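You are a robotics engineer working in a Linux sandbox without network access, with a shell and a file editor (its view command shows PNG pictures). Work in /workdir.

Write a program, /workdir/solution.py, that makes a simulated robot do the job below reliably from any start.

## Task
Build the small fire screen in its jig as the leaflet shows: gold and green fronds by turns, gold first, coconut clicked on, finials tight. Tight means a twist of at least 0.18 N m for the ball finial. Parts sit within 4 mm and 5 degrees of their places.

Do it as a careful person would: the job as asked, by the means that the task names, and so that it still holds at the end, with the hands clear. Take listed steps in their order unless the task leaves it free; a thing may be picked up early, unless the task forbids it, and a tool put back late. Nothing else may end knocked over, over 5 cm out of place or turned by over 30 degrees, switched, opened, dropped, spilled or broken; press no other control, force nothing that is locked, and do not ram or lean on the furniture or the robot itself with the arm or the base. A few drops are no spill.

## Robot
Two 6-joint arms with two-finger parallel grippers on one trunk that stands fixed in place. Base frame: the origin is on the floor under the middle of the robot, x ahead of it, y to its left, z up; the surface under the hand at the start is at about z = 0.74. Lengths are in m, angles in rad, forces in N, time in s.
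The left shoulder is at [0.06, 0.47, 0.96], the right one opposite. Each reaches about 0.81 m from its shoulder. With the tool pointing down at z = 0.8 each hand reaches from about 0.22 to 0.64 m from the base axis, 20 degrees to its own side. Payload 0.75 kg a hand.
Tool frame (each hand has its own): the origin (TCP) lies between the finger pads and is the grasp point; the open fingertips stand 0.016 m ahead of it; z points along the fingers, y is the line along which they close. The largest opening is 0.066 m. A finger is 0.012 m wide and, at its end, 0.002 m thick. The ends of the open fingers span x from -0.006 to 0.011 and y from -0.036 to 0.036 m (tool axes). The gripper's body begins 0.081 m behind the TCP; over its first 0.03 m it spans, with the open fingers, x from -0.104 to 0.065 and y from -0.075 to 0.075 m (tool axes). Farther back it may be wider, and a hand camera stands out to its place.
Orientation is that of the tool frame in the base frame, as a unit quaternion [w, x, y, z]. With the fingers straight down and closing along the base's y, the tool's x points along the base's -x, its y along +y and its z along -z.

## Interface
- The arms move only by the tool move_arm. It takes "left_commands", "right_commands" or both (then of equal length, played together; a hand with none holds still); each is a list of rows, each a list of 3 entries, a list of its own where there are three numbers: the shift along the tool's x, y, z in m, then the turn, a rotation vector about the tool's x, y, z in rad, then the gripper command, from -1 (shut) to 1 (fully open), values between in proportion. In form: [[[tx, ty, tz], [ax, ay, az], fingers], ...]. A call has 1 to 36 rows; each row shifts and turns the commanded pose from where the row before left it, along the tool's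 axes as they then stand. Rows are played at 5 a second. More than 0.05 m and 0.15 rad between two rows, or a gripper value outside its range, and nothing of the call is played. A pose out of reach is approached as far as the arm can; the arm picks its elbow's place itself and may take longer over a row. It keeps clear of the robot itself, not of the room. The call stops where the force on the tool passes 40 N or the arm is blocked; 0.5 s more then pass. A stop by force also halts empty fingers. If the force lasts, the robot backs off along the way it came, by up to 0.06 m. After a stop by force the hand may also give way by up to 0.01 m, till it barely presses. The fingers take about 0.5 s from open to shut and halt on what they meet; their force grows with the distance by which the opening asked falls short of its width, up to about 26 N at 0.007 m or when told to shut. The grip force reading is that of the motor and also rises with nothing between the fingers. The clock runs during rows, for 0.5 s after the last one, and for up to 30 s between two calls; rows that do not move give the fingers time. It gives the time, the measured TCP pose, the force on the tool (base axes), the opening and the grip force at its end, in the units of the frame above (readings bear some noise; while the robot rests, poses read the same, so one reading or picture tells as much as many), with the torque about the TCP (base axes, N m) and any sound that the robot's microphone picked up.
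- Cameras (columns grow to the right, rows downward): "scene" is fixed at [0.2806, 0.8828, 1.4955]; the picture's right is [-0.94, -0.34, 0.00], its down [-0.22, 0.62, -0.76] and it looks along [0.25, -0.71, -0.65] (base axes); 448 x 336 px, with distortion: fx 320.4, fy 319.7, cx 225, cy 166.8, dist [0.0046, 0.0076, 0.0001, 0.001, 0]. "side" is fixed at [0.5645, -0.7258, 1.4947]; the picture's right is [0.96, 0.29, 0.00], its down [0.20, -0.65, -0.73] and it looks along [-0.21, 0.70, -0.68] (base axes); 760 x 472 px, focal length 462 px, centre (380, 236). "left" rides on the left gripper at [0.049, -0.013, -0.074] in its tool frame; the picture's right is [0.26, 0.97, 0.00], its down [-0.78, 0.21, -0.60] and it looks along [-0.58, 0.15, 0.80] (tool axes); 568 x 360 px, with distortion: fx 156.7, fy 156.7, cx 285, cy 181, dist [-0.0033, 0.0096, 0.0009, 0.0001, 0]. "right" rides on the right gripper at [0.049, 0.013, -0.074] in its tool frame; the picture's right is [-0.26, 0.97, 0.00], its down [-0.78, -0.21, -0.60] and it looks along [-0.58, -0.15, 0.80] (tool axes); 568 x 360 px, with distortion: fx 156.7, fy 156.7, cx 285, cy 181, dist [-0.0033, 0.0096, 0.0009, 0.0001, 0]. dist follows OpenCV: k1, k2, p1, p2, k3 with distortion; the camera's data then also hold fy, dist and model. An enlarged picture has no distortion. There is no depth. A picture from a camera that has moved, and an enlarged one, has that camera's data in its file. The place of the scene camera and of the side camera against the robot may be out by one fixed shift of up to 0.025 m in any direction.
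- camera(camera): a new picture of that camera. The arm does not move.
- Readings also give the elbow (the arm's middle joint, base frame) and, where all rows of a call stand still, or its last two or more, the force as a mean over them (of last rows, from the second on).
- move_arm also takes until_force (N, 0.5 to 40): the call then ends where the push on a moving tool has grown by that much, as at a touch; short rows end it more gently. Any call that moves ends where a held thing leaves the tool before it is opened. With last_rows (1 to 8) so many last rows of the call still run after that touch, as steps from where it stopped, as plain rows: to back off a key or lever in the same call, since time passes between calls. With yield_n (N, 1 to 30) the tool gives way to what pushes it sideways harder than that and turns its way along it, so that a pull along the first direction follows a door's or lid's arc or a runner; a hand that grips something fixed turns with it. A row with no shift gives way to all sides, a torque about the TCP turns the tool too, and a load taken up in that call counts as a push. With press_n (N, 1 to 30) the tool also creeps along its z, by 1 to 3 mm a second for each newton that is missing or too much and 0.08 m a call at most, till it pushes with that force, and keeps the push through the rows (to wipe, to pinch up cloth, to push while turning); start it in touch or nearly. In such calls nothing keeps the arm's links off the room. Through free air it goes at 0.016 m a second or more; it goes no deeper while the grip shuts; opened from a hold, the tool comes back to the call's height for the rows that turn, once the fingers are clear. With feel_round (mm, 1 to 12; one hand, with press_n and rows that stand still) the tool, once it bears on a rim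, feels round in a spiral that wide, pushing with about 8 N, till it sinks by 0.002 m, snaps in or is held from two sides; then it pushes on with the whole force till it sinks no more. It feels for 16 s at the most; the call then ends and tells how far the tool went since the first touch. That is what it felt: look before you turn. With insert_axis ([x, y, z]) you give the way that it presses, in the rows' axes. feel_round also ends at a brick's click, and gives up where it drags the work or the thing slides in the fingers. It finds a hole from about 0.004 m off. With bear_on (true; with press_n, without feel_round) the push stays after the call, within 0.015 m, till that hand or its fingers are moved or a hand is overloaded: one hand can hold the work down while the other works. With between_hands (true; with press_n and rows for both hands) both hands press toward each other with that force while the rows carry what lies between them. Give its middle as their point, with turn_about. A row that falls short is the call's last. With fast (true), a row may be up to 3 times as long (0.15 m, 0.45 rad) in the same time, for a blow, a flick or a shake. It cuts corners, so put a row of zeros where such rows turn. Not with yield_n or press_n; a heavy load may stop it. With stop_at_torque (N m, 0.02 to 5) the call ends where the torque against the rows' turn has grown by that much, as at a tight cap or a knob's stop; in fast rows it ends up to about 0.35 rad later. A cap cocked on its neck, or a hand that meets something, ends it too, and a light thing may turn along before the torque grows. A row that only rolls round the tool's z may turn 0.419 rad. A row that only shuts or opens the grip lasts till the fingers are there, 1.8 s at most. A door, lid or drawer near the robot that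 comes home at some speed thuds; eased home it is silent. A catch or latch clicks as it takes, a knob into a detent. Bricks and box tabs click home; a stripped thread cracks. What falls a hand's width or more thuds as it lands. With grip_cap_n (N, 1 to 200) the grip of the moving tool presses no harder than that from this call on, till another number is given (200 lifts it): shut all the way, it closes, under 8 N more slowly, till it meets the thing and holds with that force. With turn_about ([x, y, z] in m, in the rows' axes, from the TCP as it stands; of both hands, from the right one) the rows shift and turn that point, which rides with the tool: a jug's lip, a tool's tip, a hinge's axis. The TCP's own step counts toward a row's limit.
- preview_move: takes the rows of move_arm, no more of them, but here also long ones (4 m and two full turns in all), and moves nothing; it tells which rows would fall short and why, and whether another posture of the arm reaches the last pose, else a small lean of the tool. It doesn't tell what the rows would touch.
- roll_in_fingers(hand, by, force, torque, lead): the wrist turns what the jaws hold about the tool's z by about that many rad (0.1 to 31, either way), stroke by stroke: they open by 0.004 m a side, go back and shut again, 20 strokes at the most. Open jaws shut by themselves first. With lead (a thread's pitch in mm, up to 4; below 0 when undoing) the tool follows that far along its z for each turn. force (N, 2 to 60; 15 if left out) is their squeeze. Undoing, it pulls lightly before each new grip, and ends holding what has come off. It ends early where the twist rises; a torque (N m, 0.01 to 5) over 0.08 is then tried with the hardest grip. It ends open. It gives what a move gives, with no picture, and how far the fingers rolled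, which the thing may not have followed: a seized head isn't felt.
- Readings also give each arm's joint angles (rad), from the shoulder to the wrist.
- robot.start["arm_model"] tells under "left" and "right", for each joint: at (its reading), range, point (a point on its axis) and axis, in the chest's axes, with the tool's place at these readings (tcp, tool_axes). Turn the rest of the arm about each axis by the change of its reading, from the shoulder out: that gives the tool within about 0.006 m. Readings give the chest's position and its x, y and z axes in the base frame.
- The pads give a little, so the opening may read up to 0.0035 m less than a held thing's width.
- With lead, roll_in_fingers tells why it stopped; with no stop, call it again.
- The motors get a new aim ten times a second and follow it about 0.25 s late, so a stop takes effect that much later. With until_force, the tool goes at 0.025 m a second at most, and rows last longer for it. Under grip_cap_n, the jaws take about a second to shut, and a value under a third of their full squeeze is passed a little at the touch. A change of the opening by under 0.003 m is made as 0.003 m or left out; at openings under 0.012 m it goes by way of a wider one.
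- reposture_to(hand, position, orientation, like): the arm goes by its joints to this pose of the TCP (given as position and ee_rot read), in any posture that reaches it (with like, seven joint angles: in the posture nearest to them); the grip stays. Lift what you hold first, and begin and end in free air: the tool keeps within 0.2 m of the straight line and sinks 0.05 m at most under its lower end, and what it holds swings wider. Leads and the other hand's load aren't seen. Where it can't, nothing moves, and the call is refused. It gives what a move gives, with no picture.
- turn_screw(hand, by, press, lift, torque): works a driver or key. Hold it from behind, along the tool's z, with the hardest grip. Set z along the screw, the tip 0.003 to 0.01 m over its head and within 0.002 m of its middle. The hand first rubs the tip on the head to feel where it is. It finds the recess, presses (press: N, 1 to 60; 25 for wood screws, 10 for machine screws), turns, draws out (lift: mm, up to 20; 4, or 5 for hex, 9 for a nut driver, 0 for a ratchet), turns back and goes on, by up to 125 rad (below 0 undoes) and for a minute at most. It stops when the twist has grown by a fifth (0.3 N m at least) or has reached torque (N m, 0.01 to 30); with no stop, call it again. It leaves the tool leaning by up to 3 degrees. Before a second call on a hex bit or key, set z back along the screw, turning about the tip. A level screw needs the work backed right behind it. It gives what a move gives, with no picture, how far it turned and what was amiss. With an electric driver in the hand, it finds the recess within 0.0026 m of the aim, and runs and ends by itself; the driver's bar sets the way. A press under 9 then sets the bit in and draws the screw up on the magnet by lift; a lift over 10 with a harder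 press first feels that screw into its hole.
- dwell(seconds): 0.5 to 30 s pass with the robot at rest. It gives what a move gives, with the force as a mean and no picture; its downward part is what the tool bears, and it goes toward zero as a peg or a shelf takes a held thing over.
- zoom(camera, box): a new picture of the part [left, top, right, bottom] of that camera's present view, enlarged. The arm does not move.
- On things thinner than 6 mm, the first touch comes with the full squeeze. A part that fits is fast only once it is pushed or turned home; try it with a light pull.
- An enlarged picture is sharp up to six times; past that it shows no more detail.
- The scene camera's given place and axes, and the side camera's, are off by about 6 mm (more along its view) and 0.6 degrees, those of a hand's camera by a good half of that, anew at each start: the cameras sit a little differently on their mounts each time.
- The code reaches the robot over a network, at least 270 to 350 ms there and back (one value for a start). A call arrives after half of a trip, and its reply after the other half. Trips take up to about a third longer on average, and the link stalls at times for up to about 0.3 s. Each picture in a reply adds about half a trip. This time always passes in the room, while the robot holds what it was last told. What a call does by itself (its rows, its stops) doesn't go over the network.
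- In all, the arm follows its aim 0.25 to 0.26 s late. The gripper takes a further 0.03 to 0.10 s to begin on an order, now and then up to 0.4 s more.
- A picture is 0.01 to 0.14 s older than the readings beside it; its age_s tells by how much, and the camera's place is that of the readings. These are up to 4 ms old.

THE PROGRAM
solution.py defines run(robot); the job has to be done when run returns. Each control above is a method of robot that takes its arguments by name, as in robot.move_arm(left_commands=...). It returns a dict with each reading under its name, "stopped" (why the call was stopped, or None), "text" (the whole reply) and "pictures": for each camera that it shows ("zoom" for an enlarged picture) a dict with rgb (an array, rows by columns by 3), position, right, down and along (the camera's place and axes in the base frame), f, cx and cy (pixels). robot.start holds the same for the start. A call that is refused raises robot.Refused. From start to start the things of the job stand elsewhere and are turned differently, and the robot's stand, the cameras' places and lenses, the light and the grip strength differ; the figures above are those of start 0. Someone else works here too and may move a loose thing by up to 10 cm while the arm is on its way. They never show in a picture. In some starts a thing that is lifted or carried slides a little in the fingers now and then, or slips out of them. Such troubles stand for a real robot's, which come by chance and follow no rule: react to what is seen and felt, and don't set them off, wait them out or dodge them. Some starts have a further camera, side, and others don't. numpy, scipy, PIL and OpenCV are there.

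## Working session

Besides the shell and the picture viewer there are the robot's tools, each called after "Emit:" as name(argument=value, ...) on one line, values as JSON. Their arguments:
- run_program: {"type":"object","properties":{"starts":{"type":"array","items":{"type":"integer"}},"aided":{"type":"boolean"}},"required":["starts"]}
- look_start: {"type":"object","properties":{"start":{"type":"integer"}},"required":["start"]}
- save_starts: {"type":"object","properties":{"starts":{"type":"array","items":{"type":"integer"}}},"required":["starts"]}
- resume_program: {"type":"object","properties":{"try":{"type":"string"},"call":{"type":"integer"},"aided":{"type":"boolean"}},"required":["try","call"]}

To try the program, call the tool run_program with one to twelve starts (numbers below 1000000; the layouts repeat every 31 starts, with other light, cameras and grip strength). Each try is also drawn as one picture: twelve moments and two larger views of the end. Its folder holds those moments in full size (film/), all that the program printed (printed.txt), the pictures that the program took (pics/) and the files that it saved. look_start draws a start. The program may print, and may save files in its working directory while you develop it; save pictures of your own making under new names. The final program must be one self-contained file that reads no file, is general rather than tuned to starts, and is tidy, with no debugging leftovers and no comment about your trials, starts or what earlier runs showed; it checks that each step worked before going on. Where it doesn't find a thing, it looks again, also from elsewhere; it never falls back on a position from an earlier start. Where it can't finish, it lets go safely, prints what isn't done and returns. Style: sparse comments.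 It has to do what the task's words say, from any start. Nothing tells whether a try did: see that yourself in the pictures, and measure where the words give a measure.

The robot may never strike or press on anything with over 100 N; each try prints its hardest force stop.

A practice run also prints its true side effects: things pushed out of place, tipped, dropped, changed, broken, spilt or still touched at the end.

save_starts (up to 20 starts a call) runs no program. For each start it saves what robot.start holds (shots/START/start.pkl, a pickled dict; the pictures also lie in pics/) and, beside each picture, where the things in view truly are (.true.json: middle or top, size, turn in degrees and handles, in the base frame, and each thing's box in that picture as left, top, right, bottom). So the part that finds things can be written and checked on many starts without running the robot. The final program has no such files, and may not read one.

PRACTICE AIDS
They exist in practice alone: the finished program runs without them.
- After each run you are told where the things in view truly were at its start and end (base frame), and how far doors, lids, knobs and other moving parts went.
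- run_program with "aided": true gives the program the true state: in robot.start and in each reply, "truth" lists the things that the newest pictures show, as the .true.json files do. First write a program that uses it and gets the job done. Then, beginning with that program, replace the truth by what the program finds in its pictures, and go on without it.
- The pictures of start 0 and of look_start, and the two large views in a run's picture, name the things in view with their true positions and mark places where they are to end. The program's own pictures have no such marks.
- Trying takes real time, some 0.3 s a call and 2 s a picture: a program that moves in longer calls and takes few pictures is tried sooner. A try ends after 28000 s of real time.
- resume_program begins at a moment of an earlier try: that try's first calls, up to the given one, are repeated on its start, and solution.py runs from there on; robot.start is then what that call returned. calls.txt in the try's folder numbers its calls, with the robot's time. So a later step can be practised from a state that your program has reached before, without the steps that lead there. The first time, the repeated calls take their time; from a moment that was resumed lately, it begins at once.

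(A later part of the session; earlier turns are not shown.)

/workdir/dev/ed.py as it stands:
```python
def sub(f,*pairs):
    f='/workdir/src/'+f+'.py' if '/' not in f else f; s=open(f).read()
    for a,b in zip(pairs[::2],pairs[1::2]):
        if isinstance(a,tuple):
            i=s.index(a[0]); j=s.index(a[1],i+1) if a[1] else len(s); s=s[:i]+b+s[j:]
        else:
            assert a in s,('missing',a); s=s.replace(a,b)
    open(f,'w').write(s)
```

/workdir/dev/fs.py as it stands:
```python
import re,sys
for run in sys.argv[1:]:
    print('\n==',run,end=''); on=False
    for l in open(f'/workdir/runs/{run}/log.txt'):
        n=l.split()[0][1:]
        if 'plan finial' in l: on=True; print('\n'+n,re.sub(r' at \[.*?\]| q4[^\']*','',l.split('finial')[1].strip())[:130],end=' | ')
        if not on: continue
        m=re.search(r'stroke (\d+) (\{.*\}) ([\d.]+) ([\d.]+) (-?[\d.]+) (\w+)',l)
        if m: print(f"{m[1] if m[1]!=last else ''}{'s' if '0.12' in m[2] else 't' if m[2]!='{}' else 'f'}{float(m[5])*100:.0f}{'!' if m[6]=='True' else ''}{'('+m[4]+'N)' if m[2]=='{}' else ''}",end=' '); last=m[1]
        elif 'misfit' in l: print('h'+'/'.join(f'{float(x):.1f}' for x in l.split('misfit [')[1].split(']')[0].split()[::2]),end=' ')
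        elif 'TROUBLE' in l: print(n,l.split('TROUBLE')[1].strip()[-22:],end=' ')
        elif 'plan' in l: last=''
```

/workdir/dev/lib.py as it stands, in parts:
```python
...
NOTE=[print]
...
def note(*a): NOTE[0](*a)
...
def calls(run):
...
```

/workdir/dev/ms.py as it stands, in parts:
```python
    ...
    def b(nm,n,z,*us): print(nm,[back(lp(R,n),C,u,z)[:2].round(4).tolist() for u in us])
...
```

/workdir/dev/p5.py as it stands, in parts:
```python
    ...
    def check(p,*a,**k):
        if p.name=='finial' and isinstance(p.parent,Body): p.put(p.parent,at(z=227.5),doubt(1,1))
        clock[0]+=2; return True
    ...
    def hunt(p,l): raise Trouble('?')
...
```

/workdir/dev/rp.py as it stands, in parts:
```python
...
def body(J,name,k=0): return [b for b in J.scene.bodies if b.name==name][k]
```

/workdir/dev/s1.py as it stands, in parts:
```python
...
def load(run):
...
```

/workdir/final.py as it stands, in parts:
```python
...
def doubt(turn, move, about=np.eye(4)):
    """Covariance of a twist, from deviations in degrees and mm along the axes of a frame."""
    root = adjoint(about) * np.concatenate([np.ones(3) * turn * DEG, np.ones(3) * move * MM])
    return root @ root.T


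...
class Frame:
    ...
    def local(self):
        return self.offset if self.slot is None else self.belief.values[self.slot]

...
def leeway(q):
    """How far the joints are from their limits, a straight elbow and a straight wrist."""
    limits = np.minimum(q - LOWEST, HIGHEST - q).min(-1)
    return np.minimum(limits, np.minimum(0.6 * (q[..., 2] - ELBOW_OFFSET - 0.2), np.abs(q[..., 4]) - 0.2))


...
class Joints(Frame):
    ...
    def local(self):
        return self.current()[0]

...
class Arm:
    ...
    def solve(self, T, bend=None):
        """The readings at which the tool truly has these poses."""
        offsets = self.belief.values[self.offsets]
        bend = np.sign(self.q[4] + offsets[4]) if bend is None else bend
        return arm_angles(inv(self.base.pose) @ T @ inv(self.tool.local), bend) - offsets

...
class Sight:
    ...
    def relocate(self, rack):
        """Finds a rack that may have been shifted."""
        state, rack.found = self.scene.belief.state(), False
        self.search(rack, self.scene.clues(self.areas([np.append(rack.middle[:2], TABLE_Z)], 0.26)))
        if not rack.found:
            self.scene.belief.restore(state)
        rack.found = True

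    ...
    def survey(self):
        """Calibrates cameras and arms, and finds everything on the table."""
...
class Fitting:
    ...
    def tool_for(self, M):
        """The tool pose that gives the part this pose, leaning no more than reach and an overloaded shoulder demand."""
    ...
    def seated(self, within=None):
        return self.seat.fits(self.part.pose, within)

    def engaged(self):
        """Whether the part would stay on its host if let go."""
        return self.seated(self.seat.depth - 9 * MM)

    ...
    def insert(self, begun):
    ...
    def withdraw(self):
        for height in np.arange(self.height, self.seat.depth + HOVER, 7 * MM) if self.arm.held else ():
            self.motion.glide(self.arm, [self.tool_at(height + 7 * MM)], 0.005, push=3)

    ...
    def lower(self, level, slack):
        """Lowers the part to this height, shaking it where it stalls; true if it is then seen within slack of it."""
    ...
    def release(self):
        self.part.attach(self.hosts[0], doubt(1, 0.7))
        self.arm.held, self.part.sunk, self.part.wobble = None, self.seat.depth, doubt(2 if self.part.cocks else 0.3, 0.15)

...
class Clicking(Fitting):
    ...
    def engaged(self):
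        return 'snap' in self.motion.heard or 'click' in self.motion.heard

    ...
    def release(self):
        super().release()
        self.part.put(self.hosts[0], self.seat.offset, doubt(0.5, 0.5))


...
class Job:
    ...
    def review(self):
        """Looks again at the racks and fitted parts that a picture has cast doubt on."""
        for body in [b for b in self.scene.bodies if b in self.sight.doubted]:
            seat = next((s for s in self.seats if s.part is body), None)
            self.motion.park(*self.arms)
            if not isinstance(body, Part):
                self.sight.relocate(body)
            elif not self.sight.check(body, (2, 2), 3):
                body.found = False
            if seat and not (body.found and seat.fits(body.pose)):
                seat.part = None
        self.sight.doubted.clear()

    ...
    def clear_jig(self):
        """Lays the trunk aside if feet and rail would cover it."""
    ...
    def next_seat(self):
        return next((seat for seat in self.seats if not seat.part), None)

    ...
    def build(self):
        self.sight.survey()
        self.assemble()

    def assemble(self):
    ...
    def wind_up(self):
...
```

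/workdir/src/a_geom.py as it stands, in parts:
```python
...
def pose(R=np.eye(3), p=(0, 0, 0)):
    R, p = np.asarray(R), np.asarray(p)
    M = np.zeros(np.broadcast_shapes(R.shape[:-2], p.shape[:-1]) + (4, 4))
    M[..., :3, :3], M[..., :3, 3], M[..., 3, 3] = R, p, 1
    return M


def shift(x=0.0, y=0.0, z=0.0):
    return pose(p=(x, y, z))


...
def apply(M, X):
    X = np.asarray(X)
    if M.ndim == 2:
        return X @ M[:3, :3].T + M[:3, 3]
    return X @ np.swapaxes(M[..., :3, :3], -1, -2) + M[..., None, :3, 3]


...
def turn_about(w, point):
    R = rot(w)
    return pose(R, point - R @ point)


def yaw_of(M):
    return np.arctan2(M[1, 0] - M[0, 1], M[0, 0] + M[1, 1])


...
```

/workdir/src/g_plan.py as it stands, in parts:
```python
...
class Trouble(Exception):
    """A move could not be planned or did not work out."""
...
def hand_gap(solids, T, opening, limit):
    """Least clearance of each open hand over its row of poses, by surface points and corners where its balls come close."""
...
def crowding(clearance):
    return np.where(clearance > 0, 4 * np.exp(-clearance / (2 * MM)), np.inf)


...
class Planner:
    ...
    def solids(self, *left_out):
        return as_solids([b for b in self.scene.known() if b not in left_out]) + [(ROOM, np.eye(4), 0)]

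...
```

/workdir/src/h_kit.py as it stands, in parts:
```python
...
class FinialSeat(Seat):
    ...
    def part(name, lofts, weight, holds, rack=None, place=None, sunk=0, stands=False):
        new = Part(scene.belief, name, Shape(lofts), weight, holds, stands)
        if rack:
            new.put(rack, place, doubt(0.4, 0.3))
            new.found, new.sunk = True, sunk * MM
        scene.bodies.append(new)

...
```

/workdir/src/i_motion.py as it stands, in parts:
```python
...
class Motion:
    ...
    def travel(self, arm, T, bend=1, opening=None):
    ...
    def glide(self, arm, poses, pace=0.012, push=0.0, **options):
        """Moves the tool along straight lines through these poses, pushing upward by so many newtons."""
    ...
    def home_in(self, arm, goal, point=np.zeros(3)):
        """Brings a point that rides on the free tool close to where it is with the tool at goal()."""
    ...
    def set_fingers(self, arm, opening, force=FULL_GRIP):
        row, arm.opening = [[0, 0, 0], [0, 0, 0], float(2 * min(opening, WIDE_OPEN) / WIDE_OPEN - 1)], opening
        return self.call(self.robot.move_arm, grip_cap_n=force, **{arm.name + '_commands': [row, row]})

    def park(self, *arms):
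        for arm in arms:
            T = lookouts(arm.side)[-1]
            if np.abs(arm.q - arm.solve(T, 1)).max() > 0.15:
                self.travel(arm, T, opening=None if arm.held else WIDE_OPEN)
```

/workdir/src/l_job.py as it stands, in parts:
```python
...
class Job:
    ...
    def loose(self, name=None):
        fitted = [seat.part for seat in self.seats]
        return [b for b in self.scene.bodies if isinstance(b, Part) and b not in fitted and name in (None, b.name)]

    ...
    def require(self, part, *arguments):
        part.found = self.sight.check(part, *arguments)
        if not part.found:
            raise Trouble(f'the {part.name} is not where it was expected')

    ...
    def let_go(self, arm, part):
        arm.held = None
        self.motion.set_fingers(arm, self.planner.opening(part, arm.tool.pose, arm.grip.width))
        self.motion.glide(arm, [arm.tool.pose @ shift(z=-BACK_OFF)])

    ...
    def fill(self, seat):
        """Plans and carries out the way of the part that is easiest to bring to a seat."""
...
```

```bash
cd /workdir/dev; cat p5.py | head -70; (python p5.py 32 panel 2>&1 | cut -c1-200 | head -70)
```

```text
"kinematic run: perfect tracking, no pictures"
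from p1 import *
import lib,traceback
def getworld(n):
    if '_' not in n: return world(n)
    from rp import at_ck
    n,k=(n+'@0').split('@')[:2]; return at_ck(n.replace('_','_start'),int(k))
def kin(J,only,log):
    M=J.motion; clock=[0]; want=[0]
    def reply(stop=None,text=''): return {'stopped':stop,'text':text,**{a+k:[0,0,0] for a in('left','right') for k in('_wrist_force','_wrist_torque','_gripper_force')}}
    def play(paths,opening=None,**o):
        clock[0]+=.2*max(map(len,paths.values()))+.9
        for a,p in paths.items():
            if opening is not None: a.width=a.opening=opening
            setq(a,p[-1])
        M.heard+=' click'
        if o and log[-1][:1]!='~': log.extend(['','~%d'%(6*max(map(len,paths.values())))])
        r=reply('torque' if 'stop_at_torque' in o else None)
        for a in('left','right'): r[a+'_wrist_torque']=[0,0,.4]
        return r
    def call(control,**k):
        if 'like' in k: a=J.sight.hands[k['hand']]; setq(a,np.delete(k['like'],2)*a.signs); clock[0]+=3
        return reply()
    def fingers(a,o,f=0): a.opening=o; a.width=o or want[0]; setq(a,a.q); clock[0]+=1.5; return reply()
    take=J.take
    def take2(part,leg,l): want[0]=leg.grip.width; log.append(leg.arm.name[0].upper()+{'fit':'','lay down':'_','hand over':'>','keep':'k'}[leg.kind]); take(part,leg,l)
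    def press(a,f):
        if a.held and a.held.name=='coconut': setq(a,a.solve(shift(z=-J.seats[12].misfit(a.held.pose)[0])@a.tool.pose))
        M.heard+=' click'; return reply()
    def check(p,*a,**k):
        if p.name=='finial' and isinstance(p.parent,Body): p.put(p.parent,at(z=227.5),doubt(1,1))
        clock[0]+=2; return True
    M.play,M.call,M.set_fingers,M.press,J.take,J.sight.check=play,call,fingers,press,take2,check
    M.robot.reposture_to=M.robot.move_arm=M.robot.dwell=None
    def hunt(p,l): raise Trouble('?')
    J.sight.hunt=hunt; lib.print=lambda e:log.append('!'+str(e).replace('the ','')[:28]+'!')
    out=[]
    for seat in [None]+J.seats:
        name=seat.name if seat else 'clear'; t=time.time(); log.clear()
        if not only or any(o in name for o in only):
            J.planner.daring=0.
            for _ in range(8):
                try: J.fill(seat) if seat else J.clear_jig()
                except Trouble as e: lib.print(e)
                ok=seat.part if seat else J.jig_clear
                if ok: break
            if len([l for l in log if l[:1] not in '~'])>2 or not ok or time.time()-t>8: out.append(''.join(w[:2] for w in name.split()[:2])+':'+''.join(log)+('' if ok else ' FAIL')+(f'({time.time()-t:.0f}s)' if time.time()-t>8 else ''))
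        if seat and not seat.part:
            for a in J.arms: a.held=None; a.width=.066; setq(a,a.solve(lookouts(a.side)[-1],1))
            part=[b for b in J.scene.bodies if b.name==seat.name and b not in[s.part for s in J.seats]][0]
            h=seat.hosts[0].part; part.put(h,inv(h.pose)@seat.pose(),doubt(.1,.1)); part.found=True; seat.part=part
    return ' '.join(out)+f' sim {clock[0]:.0f}'
if __name__=='__main__':
  ns=[a for a in sys.argv[1:] if a[0].isdigit()]
  for n in ns:
    J=getworld(n); NOTE[0]=print if len(ns)==1 else lambda *a:0; t=time.time()
    try: print(n,J.scene.jig.pose[:2,3],kin(J,[a for a in sys.argv[1:] if not a[0].isdigit()],[]),'cpu',round(time.time()-t),flush=True)
    except Exception: print(n," ".join(traceback.format_exc()[-300:].split()))
plan panel [52.34] ['fit left at [-30, 0, 198] tilt 44>44 lee 0.07 0.17 q4 0.3 1.2']
travel left 2 13 [-0.  0. -0.]mm [-0.  0.  0.]deg [-0.14 -0.22  2.23  0.31  0.38 -0.43]
  glide 0.0 [-0.  0. -0.]mm [-0.  0.  0.]deg [0 0 0] [0.  0.  0.4] 
grip panel 4.8 4.8
  glide 2 [-0.  0. -0.]mm [-0.  0.  0.]deg [0 0 0] [0.  0.  0.4] 
travel left 3 19 [-0. -0. -0.]mm [-0.  0. -0.]deg [-0.02  0.07  1.62 -0.75  1.25  1.37]
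    lean 1.5 True [-0.51  0.63  0.78 -0.51  1.15  0.78]
  glide 0.0 [-0. -0. -0.]mm [ 0.  0. -0.]deg [0 0 0] [0.  0.  0.4] 
    lean 4.0 True [-0.58  0.82  0.44 -0.42  1.22  0.66]
    lean 6.0 True [-0.55  0.86  0.44 -0.55  1.28  0.93]
  glide 0.0 [-0. -0. -0.]mm [ 0. -0. -0.]deg [0 0 0] [0.  0.  0.4] 
    lean 8.25 True [-0.55  0.88  0.43 -0.58  1.34  1.06]
    lean 8.25 True [-0.55  0.87  0.46 -0.59  1.32  1.07]
  glide 0.0 [-0. -0. -0.]mm [ 0.  0. -0.]deg [0 0 0] [0.  0.  0.4] 
    lean 8.25 True [-0.55  0.87  0.46 -0.59  1.32  1.07]
    lean 7.5 True [-0.54  0.89  0.44 -0.59  1.33  1.07]
  glide 0 [-0.  0. -0.]mm [ 0. -0.  0.]deg [0 0 0] [0.  0.  0.4] 
  level 0 15.0
    lean 6.5 True [-0.54  0.91  0.43 -0.6   1.33  1.06]
  glide -3 [-0. -0.  0.]mm [ 0. -0. -0.]deg [0 0 0] [0.  0.  0.4] 
  level 0 7.5
    lean 6.0 True [-0.54  0.91  0.44 -0.61  1.33  1.07]
  glide -3 [-0.  0.  0.]mm [-0. -0.  0.]deg [0 0 0] [0.  0.  0.4] 
  level 0 -0.0
    lean 6.0 True [-0.54  0.91  0.44 -0.61  1.33  1.07]
  glide 0.0 [-0.  0.  0.]mm [ 0.  0. -0.]deg [0 0 0] [0.  0.  0.4] 
  misfit [-0.   2.8  6. ] [-3.5 -0.  -0. ]mm [-0. -6. -0.]deg
  glide 0.0 [-0.  0. -0.]mm [-0.  0.  0.]deg [0 0 0] [0.  0.  0.4] 
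  panel lean -24.4
plan panel [] []
plan panel [] []
plan panel [] []
plan panel [] []
plan panel [] []
plan panel [] []
plan panel [] []
32 [0.59 0.02] pa:L!panel does not stand straigh!!no grip brings panel to its !!no grip brings panel to its !!no grip brings panel to its !!no grip brings panel to its !!no grip brings panel to its !!
```

```bash
cd /workdir; for f in runs/*/log.txt; do n=$(grep -c "panel lean" $f); if [ $n -gt 0 ]; then echo $f $(grep "panel lean" $f | awk '{print $NF}' | head -20); fi; done; grep -n "plan panel" runs/016_start58/log.txt | head -3; cat ls_; python dev/fs.py 016_start58 | cut -c1-900 | head
```

```text
runs/016_start58/log.txt -3.8 -4.1 -1.4 -0.6
runs/016_start60/log.txt -3.6 -4.5 -7.2 -10.8
583:[699 1184s c108] plan panel [2.88] ['fit left at [0, 0, 198] tilt 45>48 lee 0.25 0.36 q4 0.4 1.3']
#!/bin/bash
# short log: no host matches, no plain glides/travels
/workdir/lr $1 $2 $3 400 | grep -v "travel\|-- call\|glide 0.0" | sed -E 's/(look.*\] [a-z ]+:[0-9.]+)\/[0-9]+ ([a-z ]+:[0-9.]+).*/\1 \2/; s/ lee [-0-9. ]+q4//g; s/array//g' | cut -c1-${4:-130}

== 016_start58
815 [ inf 4.12] ['lay down right tilt 3>4 lee 0.55 0.42', 'fit left tilt 26>23 lee 0.37 0.49'] | 
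815 [1.79] ['fit left tilt 23>23 lee 0.29 0.49'] | h8.0/1.2 120t13 h7.5/1.2 t11 t9 t6 t9 t7 t6 h5.4/1.6 t10 t5 t7 t6 t6 t7 h3.0/1.8 t6 t8 t10 t4 t9 t-12! h0.6/1.7 36f51(33.3N) f51(33.0N) h0.3/0.7 
941 [1.92] ['fit right tilt 45>49 lee 0.43 0.45'] | h7.0/0.9 84t12 h7.3/0.7 t8 t11 t7 t7 t9 t11 h5.2/0.8 t9 t6 t5 t8 t10 t6 h3.7/0.7 t8 t8 t4 t5 t6 t6 h1.9/0.7 t10 t11 t8 t5 t6 t5 h0.3/0.6 t10 t48 36f53(33.1N) f49(33.4N) h-0.4/0.9 
```

```bash
cd /workdir; ./ls_ 016_start58 699 815 170 | head -70; ./st 016 | cut -c1-250
```

```text
699 ===== upright call 699
699 plan panel [2.88] ['fit left at [0, 0, 198] tilt 45>48 0.4 1.3']
703 look panel [sl] [0.6 0.3 -0.1] [0.2 -0.4 0.] panel:0.97 panel rac:0.99
705 grip panel 4.8 4.8
706 glide 2 [0.7 0.5 1.8] [0.2 -0.2 0.2] [1. 0.6 -7.9] [0.07 -0.02 0.06] 
708 look panel [sl] [1. -0.1 0.6] [-0.1 -0.1 0.2] panel:0.98 panel rac:0.74
712 look panel [sdl] [0.9 -0.8 -1.] [-0.4 -0.2 -0.3] panel:0.91 socketed :0.81
716 look panel [sdl] [-0.6 0.8 0.4] [0.3 0.2 0.2] panel:0.94 socketed :0.77
716 lean 1.5 False [-0.42 0.55 1. -0.75 1.22 1.17]
717 lean 1.5 False [-0.41 0.6 0.92 -0.77 1.33 1.26]
717 lean 1.5 False [-0.41 0.6 0.93 -0.78 1.32 1.26]
720 look panel [sl] [-0.7 0.3 0.4] [0.2 -0.1 0.2] panel:0.97 socketed :0.65
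720 lean 1.5 True [-0.41 0.6 0.93 -0.77 1.32 1.27]
721 lean 1.5 True [-0.41 0.6 0.93 -0.77 1.32 1.27]
721 lean 1.0 True [-0.41 0.61 0.94 -0.78 1.31 1.28]
722 glide 0 [0.9 0.4 -3.2] [0.3 0.5 0.2] [-1.4 1.7 -4.3] [0.03 -0.07 0.02] 
722 level 0 11.8
723 glide -3 [2.4 2.2 -1.7] [0. 0.1 0.2] [1.9 -0.5 -0.4] [0. -0.02 -0.15] 
723 level 0 1.0
723 lean -0.25 True [-0.4 0.63 0.95 -0.79 1.31 1.29]
726 look panel [sd] [0.4 -0.7 1.1] [-0.2 -0.3 0.] panel:0.92 socketed :0.85
726 misfit [2.01 0.74 0.08] [-0.7 -1.2 2.] [-0. -0.1 -0.]
726 lean -0.5 True [-0.4 0.63 0.95 -0.79 1.31 1.29]
727 glide -3 [0.2 -0.3 1.3] [0.1 -0.3 -0.2] [2.3 -1.3 0.8] [0.3 -0.31 0.06] 
727 level 0 1.3
727 lean -0.5 True [-0.4 0.63 0.94 -0.79 1.31 1.28]
730 look panel [sd] [2.6 0.2 -0.6] [-0.1 -0.6 -0.] panel:0.86 socketed :0.88
730 misfit [0.61 0.23 0.4] [0.2 0.4 0.6] [-0.2 -0.2 -0.3]
735 look panel [dsl] [0.6 0.1 -0.4] [0.3 -1.6 0.4] panel:0.93 upright:0.87
735 look panel [dsl] [0.6 0.1 -0.3] [0.4 -1.7 0.3] panel:0.93 upright:0.85
735 look panel [dsl] [0.6 0.3 -0.4] [0.4 -1.6 0.4] panel:0.93 upright:0.87
735 look panel [dsl] [2.1 1.9 0.2] [1.6 0.5 -1.7] panel:0.22 upright:0.78
735 look panel [dsl] [0.6 0.1 -0.3] [0.4 -1.7 0.4] panel:0.93 upright:0.85
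735 panel lean -3.8
735 misfit [0.57 0.47 1.81] [0.5 0.7 0.6] [0. -1.8 0.1]
736 ===== panel call 736
736 plan plain rail [2.79] ['fit left at [0, 0, 12] tilt 30>27 1.6 1.3']
739 look plain rail [lr] [-0.7 -0.8 1.1] [0.1 1.3 0.] plain rai:0.96 rail rack:0.97
741 grip plain rail 20.9 21.8
742 glide 2 [1.9 -0.2 1.5] [-0.1 0.1 0.1] [0. -1.8 -5.9] [-0.09 -0.08 0.03] 
744 look plain rail [lr] [0.4 -1.2 1.] [-0.2 0.4 -0.] plain rai:0.94 rail rack:0.99
749 look plain rail [lsr] [-1.1 -1.9 -0.4] [-0.1 2.4 -0.1] plain rai:0.88 upright:0.89
752 look plain rail [ls] [0. -0.3 -0.5] [-0.2 0.9 -0.] plain rai:0.84 upright:0.89
756 look panel [sdr] [0. -0.2 -0.1] [-0. 0. 0.1] panel:0.87 upright:0.95
756 look panel [sdr] [-0. -0.3 -0.2] [-0.1 0.1 0.1] panel:0.89 upright:0.95
756 look panel [sdr] [-0.1 -0.2 -0.1] [-0.1 0.1 0.1] panel:0.91 upright:0.96
756 look panel [sdr] [2.2 -1.7 -2.] [-1. 1.9 1.8] panel:0.45 upright:0.95
756 look panel [sdr] [-1.2 -0.7 1.] [0. -0.7 -0.7] panel:0.44 upright:0.95
756 panel lean -4.1
757 glide 0 [0.8 0.8 1.2] [-0.3 0.2 0.3] [6.1 -5. -0.6] [0.1 0.09 0.01] 
757 level 0 30.2
758 glide 0 [0.8 0.9 0.8] [0.1 0.3 0.3] [7.9 -4.7 -0.8] [0.06 0.12 -0.01] 
758 level 0 24.1
759 glide 0 [0.2 -0.4 -1.1] [0.1 0.2 -0.] [8.3 -4.4 -0.4] [0.03 0.07 -0.01] 
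759 level 0 17.9
762 look plain rail [ls] [-0.4 0.4 -0.3] [-0. 1.7 0.] plain rai:0.87 upright:0.89
762 misfit [16.95 0.98 1.9] [-1. 0.2 16.9] [-0. 1.9 -0.1]
764 glide -3 [1.4 2.4 -2.7] [0.5 0.1 0.] [7.6 -4.4 0.1] [0.07 0.1 -0.04] 
764 level 0 4.3
767 look plain rail [ls] [-1. -2.5 1.7] [-0. 1.2 -0.1] plain rai:0.96 upright:0.90
767 misfit [6.01 2.79 1.04] [-1.6 -2.3 6.] [0.2 1. -0.2]
768 glide -3 [-1.3 -0.6 3.5] [-0.2 -0.3 -0.3] [5. -5.2 2.3] [0.28 0.1 0.01] 
768 level 0 3.6
769 glide -5 [-1. -0.7 1.] [0. -0. -0.2] [6. -3.9 2.4] [0.25 0.12 0.] 
769 level 1 3.5
772 look plain rail [ls] [0.4 1.4 -0.7] [0. -0.9 0.1] plain rai:0.97 upright:0.93
772 misfit [5.27 0.64 1.25] [-0.6 -0.3 5.3] [-0.2 -1.2 -0.]
773 glide -8 [-1.9 0.2 -1.] [0.3 0.4 -0.1] [0.8 -0.7 -3.] [-0.11 0.01 0.01] 
773 level 2 3.2
776 look plain rail [ls] [-0.6 -0.6 1.4] [-0.2 -0.1 -0.1] plain rai:0.93 upright:0.90
46: 9 [1551 1506s c235] END ['rising gold frond'] | 348 a move was stopped: rising gold frond slipped out;358 no grip brings rising gold frond to its place;359 no grip brings rising gold frond to its place;377 plain rail is not where it was expected;
48: 10 [527 968s c107] END ['rising green frond'] | 272 a move was stopped: arching gold frond slipped out;283 no grip brings arching gold frond to its place;284 no grip brings arching gold frond to its place;284 no grip brings arching gold frond to 
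54: 12 [824 1315s c158] END ['upright green frond'] | 78 foot has moved;79 no grip brings foot to its place;79 no grip brings foot to its place;79 no grip brings foot to its place;113 no grip brings foot to its place;113 no grip brings foot to its pl
55: 13 [980 1574s c170] END ['coconut'] | 361 rising gold frond sticks to gold rack;366 rising gold frond is not where it was expected;386 fingers missed rising gold frond;391 rising gold frond has moved;399 fingers missed rising gold frond;404 risin
56: 9 [348 624s c107] END ['rising gold frond'] | 49 no grip moves trunk aside;347 no grip brings rising gold frond to its place;347 no grip brings rising gold frond to its place;347 no grip brings rising gold frond to its place;347 no grip brings ri
57: 9 [382 664s c100] END ['rising gold frond'] | 46 no clear path for left arm;47 no grip moves trunk aside;[49 92s c32] REFUSED reposture_to it found no way there; not;49 a move was refused: it found no way there; nothing moved;49 no grip moves tru
58: 20 [1114 2107s c126] END [] | 55 a move was stopped: trunk slipped out;191 a move was stopped: trunk slipped out;465 right arm cannot follow a straight line;
59: 11 [953 1281s c164] END ['upright gold frond'] | 385 fingers missed rising gold frond;394 a move was stopped: rising gold frond slipped out;467 fingers missed rising green frond;477 a move was stopped: rising green frond slipped out;496 fingers m
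60: 17 [1727 2247s c358] END ['plain rail'] | 170 a move was stopped: trunk slipped out;417 a move was stopped: rising green frond slipped out;435 a move was stopped: rising green frond slipped out;534 fingers missed upright green frond;538 upright g
61: 11 [686 1052s c108] END ['upright gold frond'] | 402 a move was stopped: rising green frond slipped out;461 fingers missed upright gold frond;465 upright gold frond has moved;478 upright gold frond has moved;482 upright gold frond has moved;492 a
63: 10 [1701 1690s c213] END ['rising green frond'] | 270 arching gold frond has moved;279 fingers missed arching gold frond;289 fingers missed arching gold frond;412 a move was stopped: rising green frond slipped out;549 rising green frond cannot be
72: 10 [664 916s c151] END ['rising green frond'] | 333 no grip brings rising gold frond to its place;333 no grip brings rising gold frond to its place;333 no grip brings rising gold frond to its place;352 fingers missed rising gold frond;360 fingers
```

```bash
cd /workdir; n=$(grep "plan panel" runs/016_start60/log.txt | head -1 | sed 's/\[\([0-9]*\).*/\1/'); ./ls_ 016_start60 $n $((n+150)) 150 | grep -v "lean [-0-9.]* \(True\|False\)" | awk '!(/look panel/ && seen[$1]++)' | sed -n 8,62p
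```

```text
1604 look panel [sld] [-0.3 -0.1 -0.2] [-0.1 -0. 0.] panel:0.90 socketed :0.85
1608 look panel [sd] [-1.2 0.1 -0.2] [0.2 0.4 -0.1] panel:0.79 socketed :0.86
1612 glide 0 [1.3 -0.7 3.8] [-0.9 -0.3 0.2] [6.6 -2.1 7.4] [0.27 0.05 -0.01] 
1612 level 0 18.8
1613 glide -5 [-0.2 0.1 -8.9] [1.1 0.5 -0.3] [-2.7 1. -5.6] [0. 0. -0.02] 
1613 level 1 8.9
1614 glide -3 [1.4 0.5 -0.6] [0.1 -0.2 0.1] [2.9 -1.1 1.8] [0.28 0.05 -0.06] 
1614 level 0 -0.6
1617 look panel [sd] [-0.7 -1.1 -0.] [-0.6 0.2 -0.] panel:0.93 socketed :0.89
1617 misfit [-0.11 3.07 1.43] [-3.8 -0.3 -0.2] [-0.4 1.4 -0.3]
1622 look panel [sdl] [4.1 -0.4 -0.] [0.6 -2.4 0.5] panel:0.96 upright:0.93
1622 panel lean -3.6
1622 misfit [-0.22 0.3 1.07] [0.3 -0.6 -0.2] [0.2 -1. 0.1]
1623 ===== panel call 1623
1623 plan plain rail [7.08] ['fit left at [0, 15, 12] tilt 43>44 0.5 1.3']
1626 look plain rail [lr] [-1.8 -1. 1.4] [-0.1 3.2 -0.3] plain rai:0.95 rail rack:0.98
1628 grip plain rail 21.2 21.8
1629 glide 2 [0.4 0.3 3.] [0.1 0. -0.4] [-0.4 0.5 -4.9] [0.07 -0.08 0.09] 
1631 look plain rail [ls] [2.1 0.6 -0.5] [-0.1 -8.7 0.1] plain rai:0.95 rail rack:0.94
1635 look plain rail [lsr] [0.5 -0.9 0.6] [1.5 -3.4 -0.2] plain rai:0.94 upright:0.94
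1638 look plain rail [ls] [-0.1 0.2 -0.2] [-0.3 -0.7 -0.1] plain rai:0.93 upright:0.96
1643 look panel [sdr] [-1.1 0.1 1.1] [-0.4 0. -0.2] panel:0.93 upright:0.95
1643 panel lean -4.5
1644 glide 0 [-1.4 1.1 1.9] [0.4 0.4 0.] [2.7 -1.5 -1.4] [0.17 0.06 -0.03] 
1644 level 0 30.8
1645 glide 0 [0.8 1.8 1.7] [-0.1 -0.2 0.2] [1.9 -1. -0.5] [0.13 0.03 -0.02] 
1645 level 0 25.9
1646 glide 0 [0.3 0.6 -0.3] [0.4 0.6 -0.] [-6.6 3. -4.8] [0.07 -0.03 0.09] 
1646 level 0 18.6
1649 look plain rail [ls] [-0.9 0. -0.4] [-0. 1.9 -0.] plain rai:0.97 upright:1.00
1649 misfit [23.4 1.81 4.93] [-1.7 0.4 23.4] [-0.2 -4.9 -0.3]
1650 glide 0 [0.3 0.2 6.] [-0.1 -0.5 -0.1] [7.9 -4.9 -0.7] [0.07 0.1 -0.02] 
1650 level 0 25.1
1651 glide -5 [1.1 1.1 -3.3] [0.5 0.2 0.] [8.7 -4.6 -1.8] [0.07 0.03 -0.05] 
1651 level 1 20.6
1652 glide 0 [-0.4 0.5 7.5] [-0.2 -0.7 0.] [-1.1 1.2 -5.4] [0. -0.07 0.07] 
1652 level 0 26.6
1653 glide -5 [0.7 0.8 -4.3] [0.6 0.3 -0.] [8. -4.5 -1.4] [0.04 0.05 -0.02] 
1653 level 1 21.1
1654 glide 0 [-1. 1.4 4.6] [-0.3 -0.4 0.] [9.1 -4.4 -0.9] [0.13 -0.01 -0.06] 
1654 level 0 23.7
1655 glide -5 [1.8 -0.9 -3.4] [0.6 0.4 0.1] [7.1 -3.3 -1.3] [0.11 0.07 -0.06] 
1655 level 1 19.1
1658 look plain rail [ls] [-0.1 0. -0.] [-0.5 -1. -0.1] plain rai:0.97 upright:1.00
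1658 misfit [23.8 0.54 6.78] [-0.1 0.5 23.8] [-0.7 -6.7 0.1]
1659 glide 0 [-0.8 -0.2 3.5] [-0.1 -0.2 -0.2] [6.5 -3.2 -2.4] [0.04 0.05 -0.01] 
1659 level 0 22.5
1660 glide -5 [0.4 1.6 -3.1] [0.5 -0. -0.] [10.1 -4.4 -0.8] [0.14 0.02 -0.04] 
1660 level 1 18.2
1663 look plain rail [ls] [-0.4 -0.2 0.1] [-0.8 1.7 -0.] plain rai:0.97 upright:1.00
1663 misfit [22.5 2.74 5.38] [-0.9 2.6 22.5] [-0.9 -5.3 0.1]
1664 glide 0 [-0.2 0.4 3.3] [-0.1 -0.3 -0.] [-2. 0.7 -3.2] [0.03 0.1 -0.02] 
1664 level 0 22.3
1665 glide -5 [-0.3 -0.2 3.] [0.2 -0.2 -0.] [4.1 -2. -2.3] [-0.01 0.06 0.01] 
1665 level 1 24.2
```

```bash
cd /workdir; cat > /tmp/e.py <<'EOF'
import sys,re
sys.path.insert(0,'/workdir/dev')
from ed import sub
sub('k_fitting',("def panel_lean(job):","class Screwing"),
'''class Standing(Fitting):
    """Stands the panel against the near wall of its channel, where it leans least."""

    def tool_at(self, height):
        bias = np.interp(self.seat.depth - height, (0.004, 0.014), (0, -3.5 * MM))
        return self.tool_for(shift(bias) @ self.seat.pose(height))

    def finish(self):
        self.release()
        self.job.let_go(self.arm, self.part)
        self.part.put(self.hosts[0], self.seat.offset @ shift(z=self.height) @ self.spin, doubt(0.5, 1.5))
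        panel_lean(self.job)
        if not self.seated():
            raise Trouble('the panel does not sit in its channel')


def panel_lean(job):
    """Measures how far the panel's top edge lies behind the line between the uprights."""
    panel, top = job.seat('panel').part or job.loose('panel')[0], job.seat('plain rail')
    starts = [turn_about(a * DEG * EY, panel.local[:3, 3]) for a in (0, 1.5, -1.5, 3.2, -3.2)]
    job.require(panel, (0.7, 0.7), 3, [host.part for host in top.hosts], (), starts)
    lean = apply(inv(top.pose()) @ panel.pose, 0.2 * EZ)[0]
    note('  panel lean', round(lean * 1e3, 1), 'abs', round(panel.pose[0, 2] * 200, 1), 'rail', round(panel.parent.pose[0, 2] * 200, 1), 'base', round(panel.local[0, 3] * 1e3, 1))  #dev
    return lean


def straighten_panel(job):
    """Closes free fingertips loosely round the top edge of a panel that has tipped in its channel, so that it rocks upright."""
    motion, rail, wide, options = job.motion, job.seat('socketed rail').part.pose, 0.04, [(np.inf, None, None)]
    edge = pose(rz(yaw_of(rail)), job.seat('panel').pose()[:3, 3] + 0.194 * EZ)
    ways = itertools.product(np.linspace(-0.1, 0.1, 9), np.arange(0, 31, 3) * DEG, np.arange(140, 221, 10) * DEG, (0, np.pi))
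    T = edge @ np.array([pose(ry(-lean) @ rx(tilt) @ rz(roll), y * EY) for y, lean, tilt, roll in ways]) @ at(-3.5, 0, -15)
    sweeps = np.stack([T @ shift(z=-k * BACK_OFF) for k in (1, 0.4, 0)], 1)
    for arm in job.arms:
        free = leeway(arm.solve(sweeps, 1)).min(1)
        cost = np.where((free > 0.06) & (not arm.held), 10 * np.abs(T[:, 0, 2]) + 3 * np.exp(-free / 0.12), np.inf)
        best = np.argsort(cost)[:150]
        cost = cost[best] + crowding(0.5 * hand_gap(job.planner.solids(job.seat('panel').part), sweeps[best], np.full(150, wide), 0.012))
        options.append((cost.min(), arm, sweeps[best[cost.argmin()]]))
    cost, arm, sweep = min(options, key=lambda option: option[0])
    note('straighten', cost, arm and (arm.name, sweep[-1][:3, 2:].T))  #dev
    if arm:
        motion.park(job.other(arm))
        motion.travel(arm, sweep[0], 1, wide)
        panel_lean(job)
        motion.glide(arm, sweep, 0.008)
        motion.home_in(arm, lambda: sweep[-1])
        for opening in (0.022, 0.015, 8 * MM, wide):
            motion.set_fingers(arm, opening)
        motion.glide(arm, sweep[:1])


class Capping(Fitting):
    """Lowers the top rail, swerving so that its channel catches the leaning panel."""
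    lean = 0.0

    def partway(self):
        return self.height > 0.016 and self.engaged()

    def tool_at(self, height):
        swerve = self.lean * np.interp(height, (0.003, 0.009), (0, 1))
        aside = np.clip(swerve, -3.5 * MM, 3.5 * MM)
        roll = np.clip((aside - swerve) / 0.014, -9 * DEG, 9 * DEG)
        aside = np.clip(swerve + 0.014 * roll, -6.5 * MM, 6.5 * MM)
        return self.tool_for(self.seat.pose(height) @ shift(aside) @ turn_about(roll * EY, 3 * MM * EZ))

    def enter(self):
        self.lean = 0.0
        if not self.lower(0.019, 3 * MM):
            return False
        self.lean = panel_lean(self.job)
        self.motion.glide(self.arm, [self.tool_at(0.018)], 0.003)
        down = self.lower(0.007, 3 * MM) and self.lower(0, 1.5 * MM)
        self.lean = 0.0
        if abs(panel_lean(self.job)) > 6 * MM:
            self.withdraw()
            raise Trouble('the top rail has missed the panel')
        return down

    def finish(self):
        super().finish()
        if abs(panel_lean(self.job)) > 5 * MM:
            raise Trouble('the top rail has missed the panel')


''')
sub('l_job',"""    def seat(self, name):""","""    def other(self, arm):
        return self.arms[1 - self.arms.index(arm)]

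    def seat(self, name):""",
"self.arms[1 - self.arms.index(arm)], part.parent","self.other(arm), part.parent",
"""        else:
            self.fill(seat)
""","""        else:
            for _ in range(2 * (seat.name == 'plain rail')):
                if abs(panel_lean(self)) > 6 * MM:
                    straighten_panel(self)
            self.fill(seat)
""")
EOF
python /tmp/e.py; grep -n "def require" -A5 src/l_job.py
```

```text
34:    def require(self, part, *arguments):
35-        part.found = self.sight.check(part, *arguments)
36-        if not part.found:
37-            raise Trouble(f'the {part.name} is not where it was expected')
38-
39-    def reach_for(self, part, leg):
```

```bash
cd /workdir; cat > /tmp/e.py <<'EOF'
import sys,re
sys.path.insert(0,'/workdir/dev')
from ed import sub
sub('k_fitting','np.arange(140, 221, 10)','np.arange(145, 216, 10)',
"""        cost = cost[best] + crowding(0.5 * hand_gap(job.planner.solids(job.seat('panel').part), sweeps[best], np.full(150, wide), 0.012))""",
"""        cost = cost[best] + crowding(0.5 * hand_gap(job.planner.solids(seat.part), sweeps[best], np.full(150, wide), 0.012))""",
"""    motion, rail, wide, options = job.motion, job.seat('socketed rail').part.pose, 0.04, [(np.inf, None, None)]
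    edge = pose(rz(yaw_of(rail)), job.seat('panel').pose()[:3, 3] + 0.194 * EZ)""",
"""    motion, seat, wide, options = job.motion, job.seat('panel'), 0.04, [(np.inf, None, None)]
    edge = pose(rz(yaw_of(seat.part.parent.pose)), seat.pose()[:3, 3] + 0.194 * EZ)""")
sub('l_job',"""        if not part.found:
            raise Trouble(f'the {part.name} is not where it was expected')""",
"""        if not part.found:
            self.sight.doubted |= {part} - set(self.loose())
            raise Trouble(f'the {part.name} is not where it was expected')""",
"""            if not isinstance(body, Part):
                self.sight.relocate(body)
            elif not self.sight.check(body, (2, 2), 3):
                body.found = False
""","""            if isinstance(body, Part):
                body.found = self.sight.check(body, (2, 2), 3)
            else:
                self.sight.relocate(body)
""")
sub('/workdir/dev/p5.py',"                try: J.fill(seat) if seat else J.clear_jig()","                try:\n                    if name=='plain rail' and not _: straighten_panel(J)\n                    J.fill(seat) if seat else J.clear_jig()","def hunt(p,l)","def hunt(p,l=0)")
EOF
python /tmp/e.py; cd dev; for w in 32 35 41 31 40; do python p5.py $w panel plain 2>&1 | grep "straighten\|plan \|cpu\|Error" | cut -c1-220 | uniq | tail -5; done
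```

```text
plan panel [52.34] ['fit left at [-30, 0, 198] tilt 44>44 lee 0.07 0.17 q4 0.3 1.2']
straighten 4.771894257113128 ('left', array([[ 0.32, -0.42, -0.85],
plan plain rail [10.76] ['fit left at [0, 15, 12] tilt 54>52 lee 0.08 0.31 q4 0.4 0.8']
32 [0.59 0.02]  sim 138 cpu 4
plan panel [28.44] ['fit left at [-20, 0, 198] tilt 46>44 lee 0.08 0.14 q4 0.3 1.3']
straighten 3.514155361351387 ('left', array([[ 0.23, -0.43, -0.88],
plan plain rail [9.28] ['fit left at [0, 15, 12] tilt 53>53 lee 0.13 0.45 q4 0.5 0.7']
35 [0.59 0.05]  sim 139 cpu 4
plan panel [15.38] ['fit left at [-10, 0, 198] tilt 46>46 lee 0.35 0.17 q4 0.6 1.4']
straighten 2.771555979350362 ('left', array([[ 0.13, -0.57, -0.81],
plan plain rail [8.45] ['fit left at [0, 15, 12] tilt 52>54 lee 0.25 0.50 q4 0.6 0.7']
41 [0.58 0.11]  sim 139 cpu 6
plan panel [5.1] ['fit left at [0, 0, 198] tilt 45>45 lee 0.22 0.34 q4 0.4 1.3']
straighten 0.7033863477963254 ('left', array([[ 0.  , -0.57, -0.82],
plan plain rail [7.77] ['fit left at [0, -15, 12] tilt 36>36 lee 0.22 0.29 q4 1.8 1.3']
31 [0.54 0.12]  sim 130 cpu 5
plan panel [2.33] ['fit left at [0, 0, 198] tilt 44>44 lee 0.44 0.48 q4 0.6 1.3']
straighten 0.3922951183606852 ('left', array([[ 0.  , -0.57, -0.82],
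plan plain rail [4.24] ['fit left at [0, 0, 12] tilt 36>35 lee 0.39 0.34 q4 0.6 1.5']
40 [0.54 0.22]  sim 125 cpu 6
```

```bash
cd /workdir; cat > dev/cfg.py <<'EOF'
def go(J,r,ck):
    step=J.step; once=[]
    def step2(seat):
        if seat.name=='plain rail' and not once and not J.sight.doubted and r.num%2:
            once.append(1); straighten_panel(J)
        step(seat)
    J.step=step2
    try: J.assemble() if J.scene.jig.found else J.build()
    except Trouble as t:
        r.log('TROUBLE',t)
        if 3<J.seats.index(J.next_seat())<13:
            r.log('SKIP',J.next_seat().name); J.wind_up(); J.seats=[s for k,s in enumerate(J.seats) if s.part or k>12]
            try: J.assemble()
            except Trouble as t: r.log('TROUBLE',t)
    J.wind_up(); r.log('END',[s.name for s in J.seats if not s.part][:1])
EOF
grep -n "def snapshot" -A22 dev/dbg.py | cut -c1-200; cat solution.py; rm -rf dev/src_017; cp -r src dev/src_017; df -h /workdir | tail -1
```

```text
18:def snapshot(J):
19-    S=J.scene; ix=lambda b:None if b is None else 'ground' if b is S.ground else S.bodies.index(b) if b in S.bodies else 'tool'
20-    return dict(clear=J.jig_clear,belief=S.belief.state(),bodies=[(ix(b.parent),b.found,getattr(b,'sunk',0),b.wobble) for b in S.bodies],seats=[ix(s.part) for s in J.seats],
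21-      casts={c:l.cast for c,l in J.sight.lenses.items()},
22-      arms=[({k:getattr(a,k,None) for k in 'play_slots opening sense q commanded width grip'.split()},ix(a.held)) for a in J.arms])
23-def restore(J,d):
24-    S=J.scene; S.belief.restore(d['belief']); ob=lambda i:None if i is None else S.ground if i in('ground','tool') else S.bodies[i]
25-    for b,(p,b.found,b.sunk,b.wobble) in zip(S.bodies,d['bodies']): b.parent=ob(p)
26-    J.jig_clear=d.get('clear',any(d['seats']))
27-    for s,i in zip(J.seats,d['seats']): s.part=ob(i)
28-    for c,l in J.sight.lenses.items(): l.cast=d['casts'][c]
29-    for a,(v,h) in zip(J.arms,d['arms']):
30-        a.__dict__.update(v); a.held=ob(h); setq(a,a.q)
31-        if v.get('grip') is not None and not hasattr(a.grip,'firm'): a.grip.firm=True
32-def setq(a,q):
33-    a.q=q; a.read({a.name+'_joint angles':np.insert(q*a.signs,2,0),a.name+'_position':arm_links(q)[2][:3,3]+a.shoulder,a.name+'_grip_width':a.width})
34-def track(paths,reply):
35-    import inspect
36-    with open('track.pkl','ab') as f:
37-        for a,p in paths.items(): pickle.dump(dict(arm=a.name,want=p[-1],q=a.q,sense=a.sense,push=a.push.copy(),held=a.held and a.held.name,F=reply[a.name+'_wrist_force'],T=reply[a.name+'_wrist_tor
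38-def sounds(reply): return ' '.join(l for l in reply['text'].split('\n') if not re.match('left|right|chest|time_s|stops so|$',l) and 'picture' not in l)[:110]
import sys
sys.path.insert(0,'/workdir/dev')
from main import run
/dev/vda        252G  8.0G   74G  10% /
```

```bash
cd /workdir/dev; cat > t.py <<'EOF'
from lib import *
import lib
run='016_start56'
C=calls(run); d=pickle.load(open(sorted(glob.glob(f'/workdir/runs/{run}/ck_*'))[0],'rb'))
class R:
    Refused=KeyError; k=0; start=d['start']
    def nxt(s,name):
        c=C[s.k]; s.k+=1
        if c['name']!=name: raise SystemExit(f'diverged {s.k} {name} {c["name"]}')
        r=dict(c['r'])
        if name=='zoom': r['pictures']={'zoom':{**r['pictures']['zoom'],'rgb':np.ascontiguousarray(cv2.imread(c['file'])[:,:,::-1])}}
        return r
    def move_arm(s,**k): return s.nxt('move_arm')
    def zoom(s,**k): return s.nxt('zoom')
for p in R.start['pictures'].values(): p['rgb']=np.zeros(p['shape'],np.uint8)
NOTE[0]=lambda *a:print(str(a)[:110]) if a[0]!='register' else 0
J=Job(R()); J.sight.survey(); print([b.name for b in J.scene.bodies if not b.known])
EOF
python t.py 2>&1 | tail -20
```

```text
diverged 1 move_arm start
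```

```bash
cd /workdir/dev; sed -i 's/k=0; start/k=1; start/' t.py; python t.py 2>&1 | tail -8
```

```text
('find', 'foot', [array([ 0.2, 40. ]), array([ 0.2, 40. ]), array([ 0.5, 32. ]), array([0., 0.])], [(0.0, [711
('find', 'foot', [array([ 0.47, 86.52]), array([0., 0.])], [(0.0, [500, 366, 743]), (0.0, [330, 222, 752]), (0
('find', 'foot', [array([   0.94, 2462.1 ])], [(2.5, [374, -401, 744]), (2.1, [373, -402, 745]), (1.0, [366, -
('find', 'finial', [array([  0.18, 100.  ]), array([ 0.21, 96.  ]), array([  0.07, 112.  ]), array([  0.07, 10
('find', 'finial', [array([  0.97, 932.  ])], [(2.7, [369, -142, 738]), (2.7, [371, -143, 738]), (2.6, [369, -
('find', 'finial', [array([   0.97, 1038.42])], [(2.9, [325, -198, 738]), (2.9, [326, -197, 738]), (2.7, [327,
('find', 'coconut', [array([  0.98, 784.  ])], [(2.3, [374, -240, 740]), (2.3, [374, -238, 740]), (2.3, [368, 
diverged 50 move_arm dwell
```

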